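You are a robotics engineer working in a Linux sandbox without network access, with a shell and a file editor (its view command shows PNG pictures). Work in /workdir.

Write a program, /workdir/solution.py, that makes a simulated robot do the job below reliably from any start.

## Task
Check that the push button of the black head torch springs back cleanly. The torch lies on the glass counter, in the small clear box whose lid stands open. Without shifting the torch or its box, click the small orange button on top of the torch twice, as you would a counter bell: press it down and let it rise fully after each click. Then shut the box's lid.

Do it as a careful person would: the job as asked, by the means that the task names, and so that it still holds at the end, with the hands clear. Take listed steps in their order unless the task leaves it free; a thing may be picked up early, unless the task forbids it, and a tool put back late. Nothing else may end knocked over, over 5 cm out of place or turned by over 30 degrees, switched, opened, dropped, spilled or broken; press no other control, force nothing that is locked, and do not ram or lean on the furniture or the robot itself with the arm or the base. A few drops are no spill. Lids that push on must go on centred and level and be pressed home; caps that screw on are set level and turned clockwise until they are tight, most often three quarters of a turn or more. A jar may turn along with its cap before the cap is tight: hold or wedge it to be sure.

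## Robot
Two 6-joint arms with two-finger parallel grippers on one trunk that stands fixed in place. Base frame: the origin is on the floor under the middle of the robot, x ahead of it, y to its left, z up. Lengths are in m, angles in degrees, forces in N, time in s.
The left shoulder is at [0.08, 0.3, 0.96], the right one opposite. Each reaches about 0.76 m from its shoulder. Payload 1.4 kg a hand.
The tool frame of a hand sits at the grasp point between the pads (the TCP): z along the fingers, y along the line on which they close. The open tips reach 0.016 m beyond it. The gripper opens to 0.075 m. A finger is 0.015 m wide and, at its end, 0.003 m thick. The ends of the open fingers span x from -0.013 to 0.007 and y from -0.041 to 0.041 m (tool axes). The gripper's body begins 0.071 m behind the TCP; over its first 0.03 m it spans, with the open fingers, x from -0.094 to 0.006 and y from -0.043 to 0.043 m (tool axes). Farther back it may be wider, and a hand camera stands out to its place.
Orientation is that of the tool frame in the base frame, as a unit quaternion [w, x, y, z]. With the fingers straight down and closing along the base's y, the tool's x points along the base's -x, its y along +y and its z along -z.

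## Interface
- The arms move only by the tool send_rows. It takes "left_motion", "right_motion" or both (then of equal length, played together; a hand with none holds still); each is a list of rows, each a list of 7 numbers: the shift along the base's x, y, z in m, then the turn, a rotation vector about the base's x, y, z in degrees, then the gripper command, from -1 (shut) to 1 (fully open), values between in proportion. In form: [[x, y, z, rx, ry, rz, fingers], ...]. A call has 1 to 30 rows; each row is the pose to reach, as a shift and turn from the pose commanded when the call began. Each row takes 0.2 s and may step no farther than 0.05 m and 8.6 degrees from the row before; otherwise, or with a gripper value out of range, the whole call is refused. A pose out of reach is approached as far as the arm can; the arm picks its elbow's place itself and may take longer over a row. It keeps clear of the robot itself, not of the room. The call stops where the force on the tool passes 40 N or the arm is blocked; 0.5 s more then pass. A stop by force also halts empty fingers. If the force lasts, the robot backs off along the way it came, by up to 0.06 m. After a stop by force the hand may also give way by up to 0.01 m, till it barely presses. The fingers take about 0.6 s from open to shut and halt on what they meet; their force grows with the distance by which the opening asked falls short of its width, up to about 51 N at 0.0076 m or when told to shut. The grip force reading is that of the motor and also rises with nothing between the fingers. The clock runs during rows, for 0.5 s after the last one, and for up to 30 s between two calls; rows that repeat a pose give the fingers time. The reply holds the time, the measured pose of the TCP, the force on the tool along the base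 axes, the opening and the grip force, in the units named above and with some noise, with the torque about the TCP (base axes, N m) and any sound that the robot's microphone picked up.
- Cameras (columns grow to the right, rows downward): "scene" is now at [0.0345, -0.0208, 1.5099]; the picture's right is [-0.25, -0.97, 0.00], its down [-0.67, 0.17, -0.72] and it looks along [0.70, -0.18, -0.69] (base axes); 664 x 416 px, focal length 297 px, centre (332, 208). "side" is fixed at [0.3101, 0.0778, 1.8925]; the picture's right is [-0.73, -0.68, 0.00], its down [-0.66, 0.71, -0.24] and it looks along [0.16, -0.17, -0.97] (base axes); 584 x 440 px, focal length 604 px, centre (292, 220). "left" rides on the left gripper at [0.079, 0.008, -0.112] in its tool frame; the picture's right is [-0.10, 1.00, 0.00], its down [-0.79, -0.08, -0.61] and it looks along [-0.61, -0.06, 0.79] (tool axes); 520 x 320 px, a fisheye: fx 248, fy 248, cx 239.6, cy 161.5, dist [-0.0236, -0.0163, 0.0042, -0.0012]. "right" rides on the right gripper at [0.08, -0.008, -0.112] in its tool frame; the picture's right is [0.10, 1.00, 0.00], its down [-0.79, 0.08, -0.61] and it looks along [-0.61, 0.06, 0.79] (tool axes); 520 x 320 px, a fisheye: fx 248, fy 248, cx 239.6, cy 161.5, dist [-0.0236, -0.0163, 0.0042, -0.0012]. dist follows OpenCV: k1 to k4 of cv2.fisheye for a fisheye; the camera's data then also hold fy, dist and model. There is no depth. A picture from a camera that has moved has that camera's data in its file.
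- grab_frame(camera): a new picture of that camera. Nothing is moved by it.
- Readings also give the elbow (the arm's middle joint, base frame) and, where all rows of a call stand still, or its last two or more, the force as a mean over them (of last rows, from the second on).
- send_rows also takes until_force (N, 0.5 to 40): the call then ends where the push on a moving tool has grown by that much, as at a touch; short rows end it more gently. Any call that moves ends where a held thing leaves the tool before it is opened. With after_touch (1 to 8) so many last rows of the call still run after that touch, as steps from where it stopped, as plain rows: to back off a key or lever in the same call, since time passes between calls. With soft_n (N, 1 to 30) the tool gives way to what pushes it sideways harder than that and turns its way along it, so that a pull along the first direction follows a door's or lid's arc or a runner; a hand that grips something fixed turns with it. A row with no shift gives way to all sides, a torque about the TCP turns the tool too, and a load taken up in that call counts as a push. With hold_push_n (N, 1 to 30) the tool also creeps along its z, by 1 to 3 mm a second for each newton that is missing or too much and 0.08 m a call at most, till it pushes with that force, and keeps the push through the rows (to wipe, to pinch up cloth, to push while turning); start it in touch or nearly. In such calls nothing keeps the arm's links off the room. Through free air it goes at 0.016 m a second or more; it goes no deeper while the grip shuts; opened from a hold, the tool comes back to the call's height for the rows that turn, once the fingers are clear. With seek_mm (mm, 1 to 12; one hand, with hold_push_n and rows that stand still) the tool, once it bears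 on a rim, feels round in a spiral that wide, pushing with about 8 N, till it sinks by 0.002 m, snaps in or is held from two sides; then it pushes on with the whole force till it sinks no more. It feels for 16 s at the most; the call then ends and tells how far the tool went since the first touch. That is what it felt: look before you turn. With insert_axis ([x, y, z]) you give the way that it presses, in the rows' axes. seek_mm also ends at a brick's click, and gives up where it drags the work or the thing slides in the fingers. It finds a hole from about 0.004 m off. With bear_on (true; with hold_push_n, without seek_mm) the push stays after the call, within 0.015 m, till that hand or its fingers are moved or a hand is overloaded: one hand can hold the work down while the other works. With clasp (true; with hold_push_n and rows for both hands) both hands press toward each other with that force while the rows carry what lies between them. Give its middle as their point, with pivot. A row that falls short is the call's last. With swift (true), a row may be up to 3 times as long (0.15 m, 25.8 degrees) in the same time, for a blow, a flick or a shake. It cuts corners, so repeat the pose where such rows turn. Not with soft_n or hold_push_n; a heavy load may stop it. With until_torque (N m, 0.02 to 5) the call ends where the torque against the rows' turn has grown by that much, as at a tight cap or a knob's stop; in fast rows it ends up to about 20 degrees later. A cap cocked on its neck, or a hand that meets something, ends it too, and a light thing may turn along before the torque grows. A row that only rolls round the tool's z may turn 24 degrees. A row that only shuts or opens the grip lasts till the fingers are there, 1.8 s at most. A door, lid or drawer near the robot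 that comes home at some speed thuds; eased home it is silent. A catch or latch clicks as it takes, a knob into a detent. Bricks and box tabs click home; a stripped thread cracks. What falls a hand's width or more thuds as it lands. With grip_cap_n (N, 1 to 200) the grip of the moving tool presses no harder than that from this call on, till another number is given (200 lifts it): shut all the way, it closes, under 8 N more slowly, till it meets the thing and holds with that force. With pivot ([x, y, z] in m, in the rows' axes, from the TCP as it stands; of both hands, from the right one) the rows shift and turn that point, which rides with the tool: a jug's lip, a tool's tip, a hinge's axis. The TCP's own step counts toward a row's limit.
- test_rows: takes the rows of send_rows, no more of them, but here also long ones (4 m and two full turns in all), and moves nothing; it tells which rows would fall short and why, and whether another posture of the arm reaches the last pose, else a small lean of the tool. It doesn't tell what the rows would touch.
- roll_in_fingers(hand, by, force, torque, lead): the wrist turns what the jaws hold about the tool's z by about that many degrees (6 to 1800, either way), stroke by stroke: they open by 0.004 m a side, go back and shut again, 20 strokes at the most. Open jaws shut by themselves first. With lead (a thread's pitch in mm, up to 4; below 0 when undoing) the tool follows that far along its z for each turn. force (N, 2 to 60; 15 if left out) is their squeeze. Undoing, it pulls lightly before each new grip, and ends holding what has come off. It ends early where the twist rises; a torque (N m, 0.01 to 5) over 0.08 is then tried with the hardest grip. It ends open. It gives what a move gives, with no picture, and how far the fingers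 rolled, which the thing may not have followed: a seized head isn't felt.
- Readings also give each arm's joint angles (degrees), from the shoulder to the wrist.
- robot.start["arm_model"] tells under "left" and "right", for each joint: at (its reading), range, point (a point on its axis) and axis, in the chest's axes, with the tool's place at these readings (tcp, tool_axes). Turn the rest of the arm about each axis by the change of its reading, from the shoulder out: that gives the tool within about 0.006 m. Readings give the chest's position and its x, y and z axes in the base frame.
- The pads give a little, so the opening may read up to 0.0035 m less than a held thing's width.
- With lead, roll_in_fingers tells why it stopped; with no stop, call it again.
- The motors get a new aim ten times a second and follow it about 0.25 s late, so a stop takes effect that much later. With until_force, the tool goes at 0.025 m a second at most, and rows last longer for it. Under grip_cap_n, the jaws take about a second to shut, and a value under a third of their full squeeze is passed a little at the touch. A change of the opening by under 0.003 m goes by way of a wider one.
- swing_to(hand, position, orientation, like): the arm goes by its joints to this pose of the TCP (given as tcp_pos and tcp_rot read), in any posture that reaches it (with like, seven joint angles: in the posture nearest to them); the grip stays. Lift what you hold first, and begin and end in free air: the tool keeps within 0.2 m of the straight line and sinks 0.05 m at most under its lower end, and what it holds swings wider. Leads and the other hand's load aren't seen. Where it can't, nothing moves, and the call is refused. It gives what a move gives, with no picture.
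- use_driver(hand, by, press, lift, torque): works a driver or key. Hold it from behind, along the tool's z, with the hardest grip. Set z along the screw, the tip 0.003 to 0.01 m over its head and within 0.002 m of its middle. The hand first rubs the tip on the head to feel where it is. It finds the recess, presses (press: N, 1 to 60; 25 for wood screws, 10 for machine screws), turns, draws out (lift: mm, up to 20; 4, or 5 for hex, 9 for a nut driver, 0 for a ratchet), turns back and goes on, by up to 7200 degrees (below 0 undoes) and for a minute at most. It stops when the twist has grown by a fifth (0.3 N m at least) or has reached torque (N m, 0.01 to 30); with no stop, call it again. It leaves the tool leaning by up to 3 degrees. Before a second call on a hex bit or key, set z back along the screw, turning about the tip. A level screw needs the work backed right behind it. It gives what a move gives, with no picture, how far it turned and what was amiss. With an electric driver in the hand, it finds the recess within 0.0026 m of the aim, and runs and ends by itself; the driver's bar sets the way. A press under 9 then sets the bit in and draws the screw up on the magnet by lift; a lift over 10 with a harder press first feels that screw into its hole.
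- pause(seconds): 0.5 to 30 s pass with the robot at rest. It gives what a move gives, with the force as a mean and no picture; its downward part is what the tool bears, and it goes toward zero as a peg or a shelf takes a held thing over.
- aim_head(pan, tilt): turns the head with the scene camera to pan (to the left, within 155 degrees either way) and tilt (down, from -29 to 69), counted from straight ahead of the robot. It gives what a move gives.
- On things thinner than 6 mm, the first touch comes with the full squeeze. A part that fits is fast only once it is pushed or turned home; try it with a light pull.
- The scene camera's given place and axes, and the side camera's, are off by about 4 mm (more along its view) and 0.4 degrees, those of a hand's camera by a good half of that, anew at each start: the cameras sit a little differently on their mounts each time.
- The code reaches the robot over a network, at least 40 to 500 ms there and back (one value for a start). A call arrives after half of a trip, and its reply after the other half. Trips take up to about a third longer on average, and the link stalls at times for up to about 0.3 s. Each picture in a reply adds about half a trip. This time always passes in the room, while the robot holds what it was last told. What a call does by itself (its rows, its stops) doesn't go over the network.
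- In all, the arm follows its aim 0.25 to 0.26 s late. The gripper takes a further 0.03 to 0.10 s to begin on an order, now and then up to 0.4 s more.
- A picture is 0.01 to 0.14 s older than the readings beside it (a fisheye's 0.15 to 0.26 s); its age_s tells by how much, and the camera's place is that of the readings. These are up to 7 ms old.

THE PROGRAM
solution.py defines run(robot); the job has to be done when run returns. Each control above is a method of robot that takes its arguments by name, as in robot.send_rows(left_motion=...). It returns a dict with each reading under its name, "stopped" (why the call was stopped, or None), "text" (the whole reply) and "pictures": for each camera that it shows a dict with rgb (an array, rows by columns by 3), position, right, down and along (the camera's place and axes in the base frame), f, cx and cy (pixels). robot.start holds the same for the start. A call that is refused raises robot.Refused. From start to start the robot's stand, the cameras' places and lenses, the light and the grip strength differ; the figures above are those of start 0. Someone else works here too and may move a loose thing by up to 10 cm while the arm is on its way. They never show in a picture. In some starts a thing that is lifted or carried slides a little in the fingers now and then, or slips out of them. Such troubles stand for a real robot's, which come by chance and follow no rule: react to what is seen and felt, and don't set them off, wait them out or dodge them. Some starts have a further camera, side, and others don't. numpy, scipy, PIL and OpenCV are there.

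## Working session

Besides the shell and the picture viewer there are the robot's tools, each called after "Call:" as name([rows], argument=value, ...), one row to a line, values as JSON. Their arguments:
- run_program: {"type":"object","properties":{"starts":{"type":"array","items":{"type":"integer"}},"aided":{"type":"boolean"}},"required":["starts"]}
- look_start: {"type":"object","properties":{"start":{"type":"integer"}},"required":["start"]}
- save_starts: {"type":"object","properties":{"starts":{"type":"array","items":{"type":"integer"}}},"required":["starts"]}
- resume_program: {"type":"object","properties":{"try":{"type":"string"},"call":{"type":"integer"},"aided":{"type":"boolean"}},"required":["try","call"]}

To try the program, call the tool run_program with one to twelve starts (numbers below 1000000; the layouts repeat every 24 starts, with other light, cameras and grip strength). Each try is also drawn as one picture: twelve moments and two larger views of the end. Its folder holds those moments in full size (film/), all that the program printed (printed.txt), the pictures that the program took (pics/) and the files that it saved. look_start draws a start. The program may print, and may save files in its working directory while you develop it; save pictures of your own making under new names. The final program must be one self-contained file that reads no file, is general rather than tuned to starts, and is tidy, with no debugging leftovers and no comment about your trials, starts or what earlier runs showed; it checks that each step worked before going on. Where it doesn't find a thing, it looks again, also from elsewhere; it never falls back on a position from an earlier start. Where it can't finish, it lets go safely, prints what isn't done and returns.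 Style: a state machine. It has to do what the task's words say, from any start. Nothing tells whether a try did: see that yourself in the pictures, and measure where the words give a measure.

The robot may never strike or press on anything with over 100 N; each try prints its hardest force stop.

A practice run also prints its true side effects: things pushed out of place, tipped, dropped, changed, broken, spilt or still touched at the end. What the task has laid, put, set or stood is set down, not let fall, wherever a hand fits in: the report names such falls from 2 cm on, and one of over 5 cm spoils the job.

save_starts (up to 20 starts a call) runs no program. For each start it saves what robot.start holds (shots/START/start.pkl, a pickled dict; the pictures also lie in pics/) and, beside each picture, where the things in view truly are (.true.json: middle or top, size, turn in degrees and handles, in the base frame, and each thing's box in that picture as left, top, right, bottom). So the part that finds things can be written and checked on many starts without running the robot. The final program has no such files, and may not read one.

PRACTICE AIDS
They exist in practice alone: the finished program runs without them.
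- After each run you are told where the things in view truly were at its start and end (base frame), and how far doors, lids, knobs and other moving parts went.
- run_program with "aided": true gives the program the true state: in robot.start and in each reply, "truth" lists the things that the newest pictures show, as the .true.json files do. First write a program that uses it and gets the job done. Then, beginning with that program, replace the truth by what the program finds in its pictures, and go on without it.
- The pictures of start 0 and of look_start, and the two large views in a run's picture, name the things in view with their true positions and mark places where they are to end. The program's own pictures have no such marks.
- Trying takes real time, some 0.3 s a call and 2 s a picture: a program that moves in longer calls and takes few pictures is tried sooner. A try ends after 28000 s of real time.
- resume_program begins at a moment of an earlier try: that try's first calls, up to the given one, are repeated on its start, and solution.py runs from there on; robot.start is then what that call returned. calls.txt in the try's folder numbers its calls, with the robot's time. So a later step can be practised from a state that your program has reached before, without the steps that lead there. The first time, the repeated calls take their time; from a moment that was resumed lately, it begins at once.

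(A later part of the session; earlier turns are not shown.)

Call:
run_program(starts=[200,201,202,203,204,205,206,207,208,209,210,211])

```text
start 200: the program ran to its end; ended at 94 s after 51 calls; force stops 0; side effects: none; picture: runs/032_start200/film.png
truly, at the start (base frame, m): torch box lid middle [0.595, -0.049, 0.993], turned to 105.0 degrees (shut 0.0, open 105.0); head torch middle [0.594, 0.02, 0.923], turned -90.0 degrees; silver middle frame middle [0.696, 0.212, 0.903], turned -2.0 degrees; clear torch box middle [0.595, 0.02, 0.923], turned -90.0 degrees; plum 6.5 inch screen guard middle [0.75, -0.364, 0.9], turned -77.0 degrees
truly, at the end (base frame, m): torch button middle [0.588, 0.02, 0.939], slid to -0.0 (shut 0.0, open 0.002); torch box lid middle [0.595, 0.022, 0.953], turned to -0.0 degrees (shut 0.0, open 105.0); head torch middle [0.594, 0.02, 0.923], turned -90.0 degrees; clear torch box middle [0.595, 0.02, 0.923], turned -90.0 degrees; silver middle frame middle [0.696, 0.212, 0.903], turned -2.0 degrees
truly, parts that move: torch box lid turns from 0 (shut) to 105 (open) degrees: 105 at the start, -0 to 105 on the way, -0 at the end; tweezers leg turns from 0 (shut) to 3 (open) degrees: 3 at the start, 3 to 3 on the way, 3 at the end; swivel cap turns from 0 (shut) to 360 (open) degrees: 0 at the start, 0 to 0 on the way, 0 at the end; torch button slides from 0 (shut) to 2 (open) mm: -0 at the start, -0 to 1.5 on the way, -0 at the end
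Done: the button was clicked twice and the lid is shut.

start 201: the program ran to its end; ended at 105 s after 54 calls; force stops 0; side effects: none; picture: runs/032_start201/film.png
truly, at the start (base frame, m): torch box lid middle [0.495, 0.001, 0.993], turned to 105.0 degrees (shut 0.0, open 105.0); head torch middle [0.494, 0.07, 0.923], turned -90.0 degrees; silver middle frame middle [0.596, 0.262, 0.903], turned -2.0 degrees; clear torch box middle [0.495, 0.07, 0.923], turned -90.0 degrees; grey back cover middle [0.601, 0.087, 0.901], turned -179.0 degrees; red peel tab middle [0.707, 0.222, 0.909], turned -161.0 degrees; gold-edged phone case middle [0.715, 0.376, 0.905], turned -25.0 degrees; white foam sheet middle [0.662, 0.31, 0.766], turned -90.0 degrees; black phone middle [0.729, 0.246, 0.904], turned -99.0 degrees; old screen middle [0.661, -0.415, 0.901], turned -91.0 degrees
truly, at the end (base frame, m): torch button middle [0.488, 0.07, 0.939], slid to -0.0 (shut 0.0, open 0.002); torch box lid middle [0.495, 0.072, 0.953], turned to -0.0 degrees (shut 0.0, open 105.0); head torch middle [0.494, 0.07, 0.923], turned -90.0 degrees; clear torch box middle [0.495, 0.07, 0.923], turned -90.0 degrees; silver middle frame middle [0.596, 0.262, 0.903], turned -2.0 degrees; grey back cover middle [0.601, 0.087, 0.901], turned -179.0 degrees; red peel tab middle [0.707, 0.222, 0.909], turned -161.0 degrees; gold-edged phone case middle [0.715, 0.376, 0.905], turned -25.0 degrees; white foam sheet middle [0.662, 0.31, 0.766], turned -90.0 degrees; black phone middle [0.729, 0.246, 0.904], turned -99.0 degrees; old screen middle [0.661, -0.415, 0.901], turned -91.0 degrees
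truly, parts that move: torch box lid turns from 0 (shut) to 105 (open) degrees: 105 at the start, -0 to 105 on the way, -0 at the end; tweezers leg turns from 0 (shut) to 3 (open) degrees: 3 at the start, 3 to 3 on the way, 3 at the end; swivel cap turns from 0 (shut) to 360 (open) degrees: 0 at the start, 0 to 0 on the way, 0 at the end; torch button slides from 0 (shut) to 2 (open) mm: -0 at the start, -0 to 1.5 on the way, -0 at the end
Done: the button was clicked twice and the lid is shut.

start 202: the program ran to its end; ended at 95 s after 48 calls; force stops 0; side effects: none; picture: runs/032_start202/film.png
truly, at the start (base frame, m): torch box lid middle [0.595, -0.049, 0.993], turned to 105.0 degrees (shut 0.0, open 105.0); head torch middle [0.594, 0.02, 0.923], turned -90.0 degrees; silver middle frame middle [0.696, 0.212, 0.903], turned -2.0 degrees; clear torch box middle [0.595, 0.02, 0.923], turned -90.0 degrees; plum 6.5 inch screen guard middle [0.75, -0.364, 0.9], turned -77.0 degrees
truly, at the end (base frame, m): torch button middle [0.587, 0.02, 0.939], slid to -0.0 (shut 0.0, open 0.002); torch box lid middle [0.595, 0.022, 0.953], turned to -0.0 degrees (shut 0.0, open 105.0); head torch middle [0.593, 0.02, 0.923], turned -90.0 degrees; clear torch box middle [0.595, 0.02, 0.923], turned -90.0 degrees; silver middle frame middle [0.696, 0.212, 0.903], turned -2.0 degrees
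truly, parts that move: torch box lid turns from 0 (shut) to 105 (open) degrees: 105 at the start, -0 to 105 on the way, -0 at the end; tweezers leg turns from 0 (shut) to 3 (open) degrees: 3 at the start, 3 to 3 on the way, 3 at the end; swivel cap turns from 0 (shut) to 360 (open) degrees: 0 at the start, 0 to 0 on the way, 0 at the end; torch button slides from 0 (shut) to 2 (open) mm: -0 at the start, -0 to 1.5 on the way, -0 at the end
Done: the button was clicked twice and the lid is shut.

start 203: the program ran to its end; ended at 98 s after 44 calls; force stops 0; side effects: none; picture: runs/032_start203/film.png
truly, at the start (base frame, m): torch box lid middle [0.545, -0.049, 0.993], turned to 105.0 degrees (shut 0.0, open 105.0); head torch middle [0.544, 0.02, 0.923], turned -90.0 degrees; clear torch box middle [0.545, 0.02, 0.923], turned -90.0 degrees; silver middle frame middle [0.646, 0.212, 0.903], turned -2.0 degrees; phone battery middle [0.692, -0.171, 0.907], turned -36.0 degrees; white foam sheet middle [0.685, -0.195, 0.766], turned -90.0 degrees; grey back cover middle [0.651, 0.037, 0.901], turned -179.0 degrees; red work mat top [0.713, -0.273, 0.903], turned -90.0 degrees; opened phone middle [0.699, -0.161, 0.908], turned -36.0 degrees; plum 6.5 inch screen guard middle [0.7, -0.364, 0.9], turned -77.0 degrees; white foam sheet middle [0.712, 0.26, 0.766], turned -90.0 degrees
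truly, at the end (base frame, m): torch button middle [0.538, 0.02, 0.939], slid to -0.0 (shut 0.0, open 0.002); torch box lid middle [0.545, 0.022, 0.953], turned to -0.0 degrees (shut 0.0, open 105.0); head torch middle [0.544, 0.02, 0.923], turned -90.0 degrees; clear torch box middle [0.545, 0.02, 0.923], turned -90.0 degrees; silver middle frame middle [0.646, 0.212, 0.903], turned -2.0 degrees; phone battery middle [0.692, -0.171, 0.907], turned -36.0 degrees; opened phone middle [0.699, -0.161, 0.908], turned -36.0 degrees; red work mat top [0.713, -0.273, 0.903], turned -90.0 degrees; grey back cover middle [0.651, 0.037, 0.901], turned -179.0 degrees; plum 6.5 inch screen guard middle [0.7, -0.364, 0.9], turned -77.0 degrees
truly, parts that move: torch box lid turns from 0 (shut) to 105 (open) degrees: 105 at the start, -0 to 105 on the way, -0 at the end; tweezers leg turns from 0 (shut) to 3 (open) degrees: 3 at the start, 3 to 3 on the way, 3 at the end; swivel cap turns from 0 (shut) to 360 (open) degrees: 0 at the start, 0 to 0 on the way, 0 at the end; torch button slides from 0 (shut) to 2 (open) mm: -0 at the start, -0 to 1.5 on the way, -0 at the end
Done: the button was clicked twice and the lid is shut.

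start 204: the program ran to its end; ended at 90 s after 44 calls; force stops 0; side effects: none; picture: runs/032_start204/film.png
truly, at the start (base frame, m): torch box lid middle [0.495, 0.001, 0.993], turned to 105.0 degrees (shut 0.0, open 105.0); head torch middle [0.494, 0.07, 0.923], turned -90.0 degrees; silver middle frame middle [0.596, 0.262, 0.903], turned -2.0 degrees; clear torch box middle [0.495, 0.07, 0.923], turned -90.0 degrees; grey back cover middle [0.601, 0.087, 0.901], turned -179.0 degrees; red peel tab middle [0.707, 0.222, 0.909], turned -161.0 degrees; gold-edged phone case middle [0.715, 0.376, 0.905], turned -25.0 degrees; old screen middle [0.661, -0.415, 0.901], turned -91.0 degrees; white foam sheet middle [0.662, 0.31, 0.766], turned -90.0 degrees; black phone middle [0.729, 0.246, 0.904], turned -99.0 degrees
truly, at the end (base frame, m): torch button middle [0.487, 0.07, 0.939], slid to -0.0 (shut 0.0, open 0.002); torch box lid middle [0.495, 0.072, 0.953], turned to -0.0 degrees (shut 0.0, open 105.0); head torch middle [0.494, 0.07, 0.923], turned -90.0 degrees; clear torch box middle [0.495, 0.07, 0.923], turned -90.0 degrees; silver middle frame middle [0.596, 0.262, 0.903], turned -2.0 degrees; grey back cover middle [0.601, 0.087, 0.901], turned -179.0 degrees; red peel tab middle [0.707, 0.222, 0.909], turned -161.0 degrees; gold-edged phone case middle [0.715, 0.376, 0.905], turned -25.0 degrees; old screen middle [0.661, -0.415, 0.901], turned -91.0 degrees; white foam sheet middle [0.662, 0.31, 0.766], turned -90.0 degrees; black phone middle [0.729, 0.246, 0.904], turned -99.0 degrees; white glue tube middle [0.67, -0.411, 0.914], turned -78.0 degrees
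truly, parts that move: torch box lid turns from 0 (shut) to 105 (open) degrees: 105 at the start, -0 to 105 on the way, -0 at the end; tweezers leg turns from 0 (shut) to 3 (open) degrees: 3 at the start, 3 to 3 on the way, 3 at the end; swivel cap turns from 0 (shut) to 360 (open) degrees: 0 at the start, 0 to 0 on the way, 0 at the end; torch button slides from 0 (shut) to 2 (open) mm: -0 at the start, -0 to 1.5 on the way, -0 at the end
Done: the button was clicked twice and the lid is shut.

start 205: the program ran to its end; ended at 92 s after 46 calls; force stops 0; side effects: none; picture: runs/032_start205/film.png
truly, at the start (base frame, m): torch box lid middle [0.495, -0.049, 0.993], turned to 105.0 degrees (shut 0.0, open 105.0); silver middle frame middle [0.596, 0.212, 0.903], turned -2.0 degrees; head torch middle [0.494, 0.02, 0.923], turned -90.0 degrees; clear torch box middle [0.495, 0.02, 0.923], turned -90.0 degrees; grey back cover middle [0.601, 0.037, 0.901], turned -179.0 degrees; gold-edged phone case middle [0.715, 0.326, 0.905], turned -25.0 degrees; old screen middle [0.661, -0.465, 0.901], turned -91.0 degrees; plum 6.5 inch screen guard middle [0.65, -0.364, 0.9], turned -77.0 degrees; white foam sheet middle [0.662, 0.26, 0.766], turned -90.0 degrees
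truly, at the end (base frame, m): torch button middle [0.488, 0.02, 0.939], slid to -0.0 (shut 0.0, open 0.002); torch box lid middle [0.495, 0.022, 0.953], turned to -0.0 degrees (shut 0.0, open 105.0); silver middle frame middle [0.596, 0.212, 0.903], turned -2.0 degrees; head torch middle [0.494, 0.02, 0.923], turned -90.0 degrees; clear torch box middle [0.495, 0.02, 0.923], turned -90.0 degrees; grey back cover middle [0.601, 0.037, 0.901], turned -179.0 degrees; gold-edged phone case middle [0.715, 0.326, 0.905], turned -25.0 degrees; old screen middle [0.661, -0.465, 0.901], turned -91.0 degrees; plum 6.5 inch screen guard middle [0.65, -0.364, 0.9], turned -77.0 degrees; white foam sheet middle [0.662, 0.26, 0.766], turned -90.0 degrees; white glue tube middle [0.67, -0.461, 0.914], turned -78.0 degrees
truly, parts that move: torch box lid turns from 0 (shut) to 105 (open) degrees: 105 at the start, -0 to 105 on the way, -0 at the end; tweezers leg turns from 0 (shut) to 3 (open) degrees: 3 at the start, 3 to 3 on the way, 3 at the end; swivel cap turns from 0 (shut) to 360 (open) degrees: 0 at the start, 0 to 0 on the way, 0 at the end; torch button slides from 0 (shut) to 2 (open) mm: -0 at the start, -0 to 1.5 on the way, -0 at the end
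Done: the button was clicked twice and the lid is shut.

start 206: the program ran to its end; ended at 97 s after 57 calls; force stops 0; side effects: none; picture: runs/032_start206/film.png
truly, at the start (base frame, m): torch box lid middle [0.545, -0.049, 0.993], turned to 105.0 degrees (shut 0.0, open 105.0); head torch middle [0.544, 0.02, 0.923], turned -90.0 degrees; clear torch box middle [0.545, 0.02, 0.923], turned -90.0 degrees; silver middle frame middle [0.646, 0.212, 0.903], turned -2.0 degrees; phone battery middle [0.692, -0.171, 0.907], turned -36.0 degrees; grey back cover middle [0.651, 0.037, 0.901], turned -179.0 degrees; white foam sheet middle [0.685, -0.195, 0.766], turned -90.0 degrees; red work mat top [0.713, -0.273, 0.903], turned -90.0 degrees; opened phone middle [0.699, -0.161, 0.908], turned -36.0 degrees; plum 6.5 inch screen guard middle [0.7, -0.364, 0.9], turned -77.0 degrees; white foam sheet middle [0.712, 0.26, 0.766], turned -90.0 degrees
truly, at the end (base frame, m): torch button middle [0.537, 0.02, 0.939], slid to -0.0 (shut 0.0, open 0.002); torch box lid middle [0.545, 0.022, 0.953], turned to -0.0 degrees (shut 0.0, open 105.0); head torch middle [0.544, 0.02, 0.923], turned -90.0 degrees; clear torch box middle [0.545, 0.02, 0.923], turned -90.0 degrees; silver middle frame middle [0.646, 0.212, 0.903], turned -2.0 degrees; phone battery middle [0.692, -0.171, 0.907], turned -36.0 degrees; grey back cover middle [0.651, 0.037, 0.901], turned -179.0 degrees; opened phone middle [0.699, -0.161, 0.908], turned -36.0 degrees; red work mat top [0.713, -0.273, 0.903], turned -90.0 degrees; plum 6.5 inch screen guard middle [0.7, -0.364, 0.9], turned -77.0 degrees
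truly, parts that move: torch box lid turns from 0 (shut) to 105 (open) degrees: 105 at the start, -0 to 105 on the way, -0 at the end; tweezers leg turns from 0 (shut) to 3 (open) degrees: 3 at the start, 3 to 3 on the way, 3 at the end; swivel cap turns from 0 (shut) to 360 (open) degrees: 0 at the start, 0 to 0 on the way, 0 at the end; torch button slides from 0 (shut) to 2 (open) mm: -0 at the start, -0 to 1.5 on the way, -0 at the end
Done: the button was clicked twice and the lid is shut.

start 207: the program ran to its end; ended at 87 s after 50 calls; force stops 0; side effects: none; picture: runs/032_start207/film.png
truly, at the start (base frame, m): torch box lid middle [0.545, -0.049, 0.993], turned to 105.0 degrees (shut 0.0, open 105.0); head torch middle [0.544, 0.02, 0.923], turned -90.0 degrees; clear torch box middle [0.545, 0.02, 0.923], turned -90.0 degrees; silver middle frame middle [0.646, 0.212, 0.903], turned -2.0 degrees; phone battery middle [0.692, -0.171, 0.907], turned -36.0 degrees; white foam sheet middle [0.685, -0.195, 0.766], turned -90.0 degrees; grey back cover middle [0.651, 0.037, 0.901], turned -179.0 degrees; red work mat top [0.713, -0.273, 0.903], turned -90.0 degrees; opened phone middle [0.699, -0.161, 0.908], turned -36.0 degrees; plum 6.5 inch screen guard middle [0.7, -0.364, 0.9], turned -77.0 degrees; white foam sheet middle [0.712, 0.26, 0.766], turned -90.0 degrees
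truly, at the end (base frame, m): torch button middle [0.538, 0.02, 0.939], slid to -0.0 (shut 0.0, open 0.002); torch box lid middle [0.545, 0.022, 0.953], turned to -0.0 degrees (shut 0.0, open 105.0); head torch middle [0.544, 0.02, 0.923], turned -90.0 degrees; clear torch box middle [0.545, 0.02, 0.923], turned -90.0 degrees; silver middle frame middle [0.646, 0.212, 0.903], turned -2.0 degrees; phone battery middle [0.692, -0.171, 0.907], turned -36.0 degrees; grey back cover middle [0.651, 0.037, 0.901], turned -179.0 degrees; opened phone middle [0.699, -0.161, 0.908], turned -36.0 degrees; red work mat top [0.713, -0.273, 0.903], turned -90.0 degrees; plum 6.5 inch screen guard middle [0.7, -0.364, 0.9], turned -77.0 degrees
truly, parts that move: torch box lid turns from 0 (shut) to 105 (open) degrees: 105 at the start, -0 to 105 on the way, -0 at the end; tweezers leg turns from 0 (shut) to 3 (open) degrees: 3 at the start, 3 to 3 on the way, 3 at the end; swivel cap turns from 0 (shut) to 360 (open) degrees: 0 at the start, 0 to 0 on the way, 0 at the end; torch button slides from 0 (shut) to 2 (open) mm: -0 at the start, -0 to 1.5 on the way, -0 at the end
Done: the button was clicked twice and the lid is shut.

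start 208: the program ran to its end; ended at 89 s after 52 calls; force stops 0; side effects: none; picture: runs/032_start208/film.png
truly, at the start (base frame, m): torch box lid middle [0.495, -0.099, 0.993], turned to 105.0 degrees (shut 0.0, open 105.0); silver middle frame middle [0.596, 0.162, 0.903], turned -2.0 degrees; head torch middle [0.494, -0.03, 0.923], turned -90.0 degrees; clear torch box middle [0.495, -0.03, 0.923], turned -90.0 degrees; gold-edged phone case middle [0.715, 0.276, 0.905], turned -25.0 degrees; plum 6.5 inch screen guard middle [0.65, -0.414, 0.9], turned -77.0 degrees; old screen middle [0.661, -0.515, 0.901], turned -91.0 degrees
truly, at the end (base frame, m): torch button middle [0.488, -0.03, 0.939], slid to -0.0 (shut 0.0, open 0.002); torch box lid middle [0.495, -0.028, 0.953], turned to -0.0 degrees (shut 0.0, open 105.0); silver middle frame middle [0.596, 0.162, 0.903], turned -2.0 degrees; head torch middle [0.494, -0.03, 0.923], turned -90.0 degrees; clear torch box middle [0.495, -0.03, 0.923], turned -90.0 degrees; gold-edged phone case middle [0.715, 0.276, 0.905], turned -25.0 degrees; plum 6.5 inch screen guard middle [0.65, -0.414, 0.9], turned -77.0 degrees; old screen middle [0.661, -0.515, 0.901], turned -91.0 degrees; grey back cover middle [0.601, -0.013, 0.901], turned -179.0 degrees
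truly, parts that move: torch box lid turns from 0 (shut) to 105 (open) degrees: 105 at the start, -0 to 105 on the way, -0 at the end; tweezers leg turns from 0 (shut) to 3 (open) degrees: 3 at the start, 3 to 3 on the way, 3 at the end; swivel cap turns from 0 (shut) to 360 (open) degrees: 0 at the start, 0 to 0 on the way, 0 at the end; torch button slides from 0 (shut) to 2 (open) mm: -0 at the start, -0 to 1.5 on the way, -0 at the end
Done: the button was clicked twice and the lid is shut.

start 209: the program ran to its end; ended at 85 s after 46 calls; force stops 0; side effects: none; picture: runs/032_start209/film.png
truly, at the start (base frame, m): torch box lid middle [0.495, -0.049, 0.993], turned to 105.0 degrees (shut 0.0, open 105.0); silver middle frame middle [0.596, 0.212, 0.903], turned -2.0 degrees; head torch middle [0.494, 0.02, 0.923], turned -90.0 degrees; clear torch box middle [0.495, 0.02, 0.923], turned -90.0 degrees; grey back cover middle [0.601, 0.037, 0.901], turned -179.0 degrees; gold-edged phone case middle [0.715, 0.326, 0.905], turned -25.0 degrees; red peel tab middle [0.707, 0.172, 0.909], turned -161.0 degrees; old screen middle [0.661, -0.465, 0.901], turned -91.0 degrees; white foam sheet middle [0.662, 0.26, 0.766], turned -90.0 degrees; plum 6.5 inch screen guard middle [0.65, -0.364, 0.9], turned -77.0 degrees
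truly, at the end (base frame, m): torch button middle [0.488, 0.02, 0.939], slid to -0.0 (shut 0.0, open 0.002); torch box lid middle [0.495, 0.022, 0.953], turned to -0.0 degrees (shut 0.0, open 105.0); silver middle frame middle [0.596, 0.212, 0.903], turned -2.0 degrees; head torch middle [0.494, 0.02, 0.923], turned -90.0 degrees; clear torch box middle [0.495, 0.02, 0.923], turned -90.0 degrees; grey back cover middle [0.601, 0.037, 0.901], turned -179.0 degrees; gold-edged phone case middle [0.715, 0.326, 0.905], turned -25.0 degrees; red peel tab middle [0.707, 0.172, 0.909], turned -161.0 degrees; old screen middle [0.661, -0.465, 0.901], turned -91.0 degrees; plum 6.5 inch screen guard middle [0.65, -0.364, 0.9], turned -77.0 degrees; white foam sheet middle [0.662, 0.26, 0.766], turned -90.0 degrees; white glue tube middle [0.67, -0.461, 0.914], turned -78.0 degrees
truly, parts that move: torch box lid turns from 0 (shut) to 105 (open) degrees: 105 at the start, -0 to 105 on the way, -0 at the end; tweezers leg turns from 0 (shut) to 3 (open) degrees: 3 at the start, 3 to 3 on the way, 3 at the end; swivel cap turns from 0 (shut) to 360 (open) degrees: 0 at the start, 0 to 0 on the way, 0 at the end; torch button slides from 0 (shut) to 2 (open) mm: -0 at the start, -0 to 1.5 on the way, -0 at the end
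Done: the button was clicked twice and the lid is shut.

start 210: the program ran to its end; ended at 108 s after 48 calls; force stops 0; side effects: none; picture: runs/032_start210/film.png
truly, at the start (base frame, m): torch box lid middle [0.545, -0.049, 0.993], turned to 105.0 degrees (shut 0.0, open 105.0); head torch middle [0.544, 0.02, 0.923], turned -90.0 degrees; clear torch box middle [0.545, 0.02, 0.923], turned -90.0 degrees; silver middle frame middle [0.646, 0.212, 0.903], turned -2.0 degrees; phone battery middle [0.692, -0.171, 0.907], turned -36.0 degrees; white foam sheet middle [0.685, -0.195, 0.766], turned -90.0 degrees; grey back cover middle [0.651, 0.037, 0.901], turned -179.0 degrees; red work mat top [0.713, -0.273, 0.903], turned -90.0 degrees; opened phone middle [0.699, -0.161, 0.908], turned -36.0 degrees; plum 6.5 inch screen guard middle [0.7, -0.364, 0.9], turned -77.0 degrees; white foam sheet middle [0.712, 0.26, 0.766], turned -90.0 degrees
truly, at the end (base frame, m): torch button middle [0.537, 0.02, 0.939], slid to -0.0 (shut 0.0, open 0.002); torch box lid middle [0.545, 0.022, 0.953], turned to -0.0 degrees (shut 0.0, open 105.0); head torch middle [0.544, 0.02, 0.923], turned -90.0 degrees; clear torch box middle [0.545, 0.02, 0.923], turned -90.0 degrees; silver middle frame middle [0.646, 0.212, 0.903], turned -2.0 degrees; phone battery middle [0.692, -0.171, 0.907], turned -36.0 degrees; grey back cover middle [0.651, 0.037, 0.901], turned -179.0 degrees; opened phone middle [0.699, -0.161, 0.908], turned -36.0 degrees; red work mat top [0.713, -0.273, 0.903], turned -90.0 degrees; plum 6.5 inch screen guard middle [0.7, -0.364, 0.9], turned -77.0 degrees
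truly, parts that move: torch box lid turns from 0 (shut) to 105 (open) degrees: 105 at the start, -0 to 105 on the way, -0 at the end; tweezers leg turns from 0 (shut) to 3 (open) degrees: 3 at the start, 3 to 3 on the way, 3 at the end; swivel cap turns from 0 (shut) to 360 (open) degrees: 0 at the start, 0 to 0 on the way, 0 at the end; torch button slides from 0 (shut) to 2 (open) mm: -0 at the start, -0 to 1.5 on the way, -0 at the end
Done: the button was clicked twice and the lid is shut.

start 211: the program ran to its end; ended at 103 s after 49 calls; force stops 0; side effects: none; picture: runs/032_start211/film.png
truly, at the start (base frame, m): torch box lid middle [0.545, -0.049, 0.993], turned to 105.0 degrees (shut 0.0, open 105.0); head torch middle [0.544, 0.02, 0.923], turned -90.0 degrees; clear torch box middle [0.545, 0.02, 0.923], turned -90.0 degrees; silver middle frame middle [0.646, 0.212, 0.903], turned -2.0 degrees; phone battery middle [0.692, -0.171, 0.907], turned -36.0 degrees; white foam sheet middle [0.685, -0.195, 0.766], turned -90.0 degrees; grey back cover middle [0.651, 0.037, 0.901], turned -179.0 degrees; red work mat top [0.713, -0.273, 0.903], turned -90.0 degrees; opened phone middle [0.699, -0.161, 0.908], turned -36.0 degrees; plum 6.5 inch screen guard middle [0.7, -0.364, 0.9], turned -77.0 degrees; white foam sheet middle [0.712, 0.26, 0.766], turned -90.0 degrees
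truly, at the end (base frame, m): torch button middle [0.537, 0.02, 0.939], slid to -0.0 (shut 0.0, open 0.002); torch box lid middle [0.545, 0.022, 0.953], turned to -0.0 degrees (shut 0.0, open 105.0); head torch middle [0.544, 0.02, 0.923], turned -90.0 degrees; clear torch box middle [0.545, 0.02, 0.923], turned -90.0 degrees; silver middle frame middle [0.646, 0.212, 0.903], turned -2.0 degrees; phone battery middle [0.692, -0.171, 0.907], turned -36.0 degrees; grey back cover middle [0.651, 0.037, 0.901], turned -179.0 degrees; opened phone middle [0.699, -0.161, 0.908], turned -36.0 degrees; red work mat top [0.713, -0.273, 0.903], turned -90.0 degrees; plum 6.5 inch screen guard middle [0.7, -0.364, 0.9], turned -77.0 degrees
truly, parts that move: torch box lid turns from 0 (shut) to 105 (open) degrees: 105 at the start, -0 to 105 on the way, -0 at the end; tweezers leg turns from 0 (shut) to 3 (open) degrees: 3 at the start, 3 to 3 on the way, 3 at the end; swivel cap turns from 0 (shut) to 360 (open) degrees: 0 at the start, 0 to 0 on the way, 0 at the end; torch button slides from 0 (shut) to 2 (open) mm: -0 at the start, -0 to 1.5 on the way, -0 at the end
Done: the button was clicked twice and the lid is shut.
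```

View /workdir/runs/032_start202/film.png

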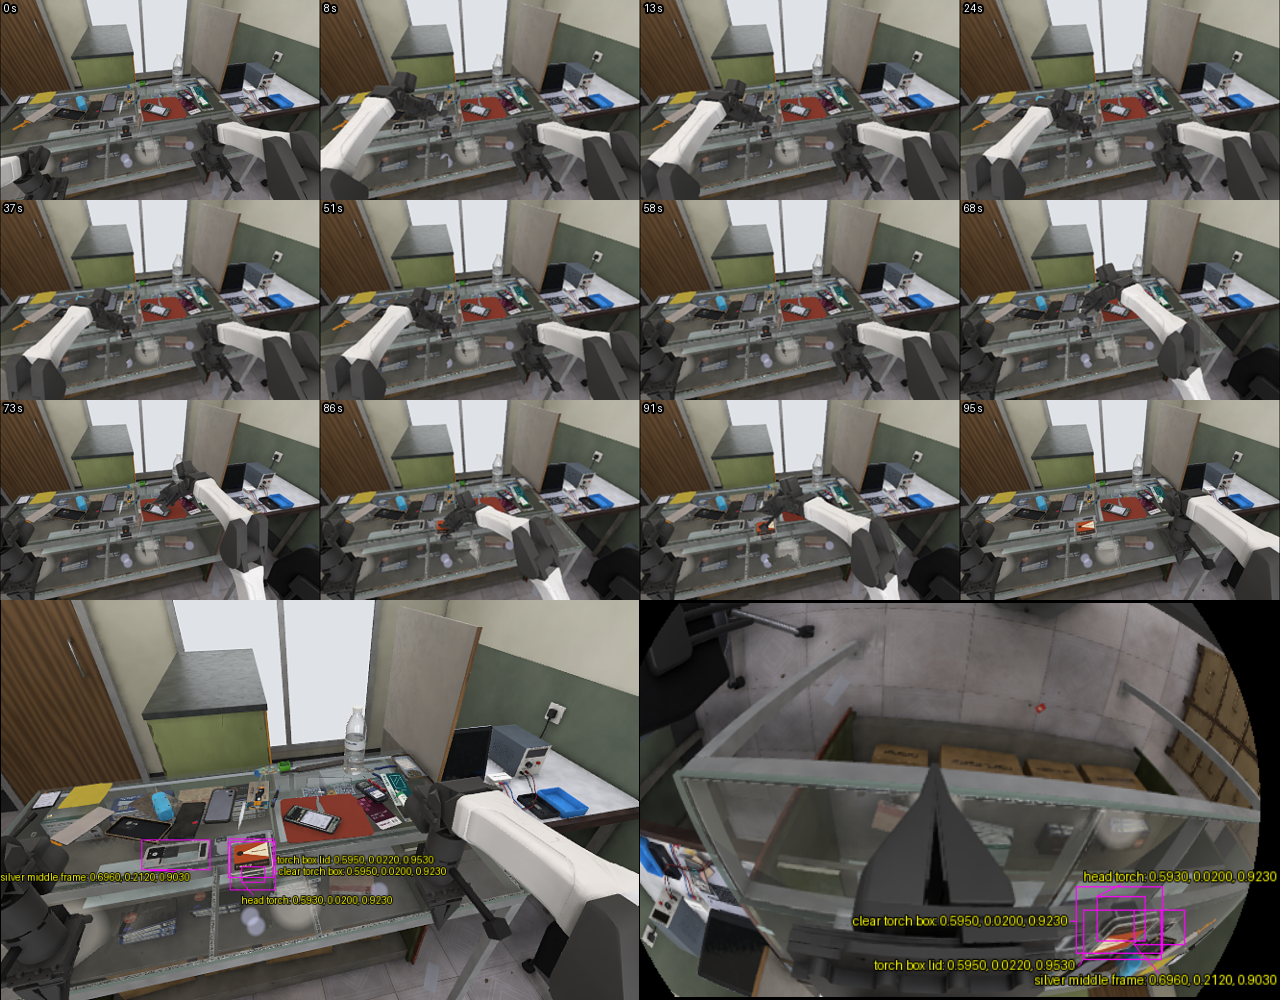

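```bash
cd /workdir && ls runs/032_start202 && cat runs/032_start202/calls.txt | cut -c1-200
```

```text
calls.txt
film
film.png
pics
printed.txt
solution.py
1 0.2 s grab_frame
2 4.0 s send_rows
3 8.4 s send_rows
4 9.6 s pause
5 9.8 s grab_frame
6 12.1 s send_rows
7 13.3 s pause
8 13.5 s grab_frame
9 15.4 s send_rows
10 16.6 s pause
11 16.8 s grab_frame
12 18.7 s send_rows
13 19.8 s pause
14 20.0 s grab_frame
15 21.3 s send_rows
16 22.4 s send_rows
17 23.7 s pause
18 23.9 s grab_frame
19 26.3 s send_rows
20 27.8 s send_rows
21 36.5 s pause
22 37.8 s pause
23 38.0 s grab_frame
24 40.9 s send_rows
25 42.4 s send_rows
26 51.1 s pause
27 52.3 s pause
28 52.5 s grab_frame
29 54.6 s send_rows
30 58.5 s send_rows
31 58.6 s grab_frame
32 62.7 s send_rows
33 67.9 s send_rows
34 69.1 s pause
35 69.3 s grab_frame
36 72.4 s send_rows
37 72.6 s grab_frame
38 75.7 s send_rows
39 80.1 s send_rows
40 81.7 s send_rows
41 83.0 s send_rows
42 84.3 s send_rows
43 85.6 s send_rows
44 87.0 s send_rows
45 88.4 s send_rows
46 90.8 s send_rows
47 94.5 s send_rows
48 94.7 s grab_frame
```

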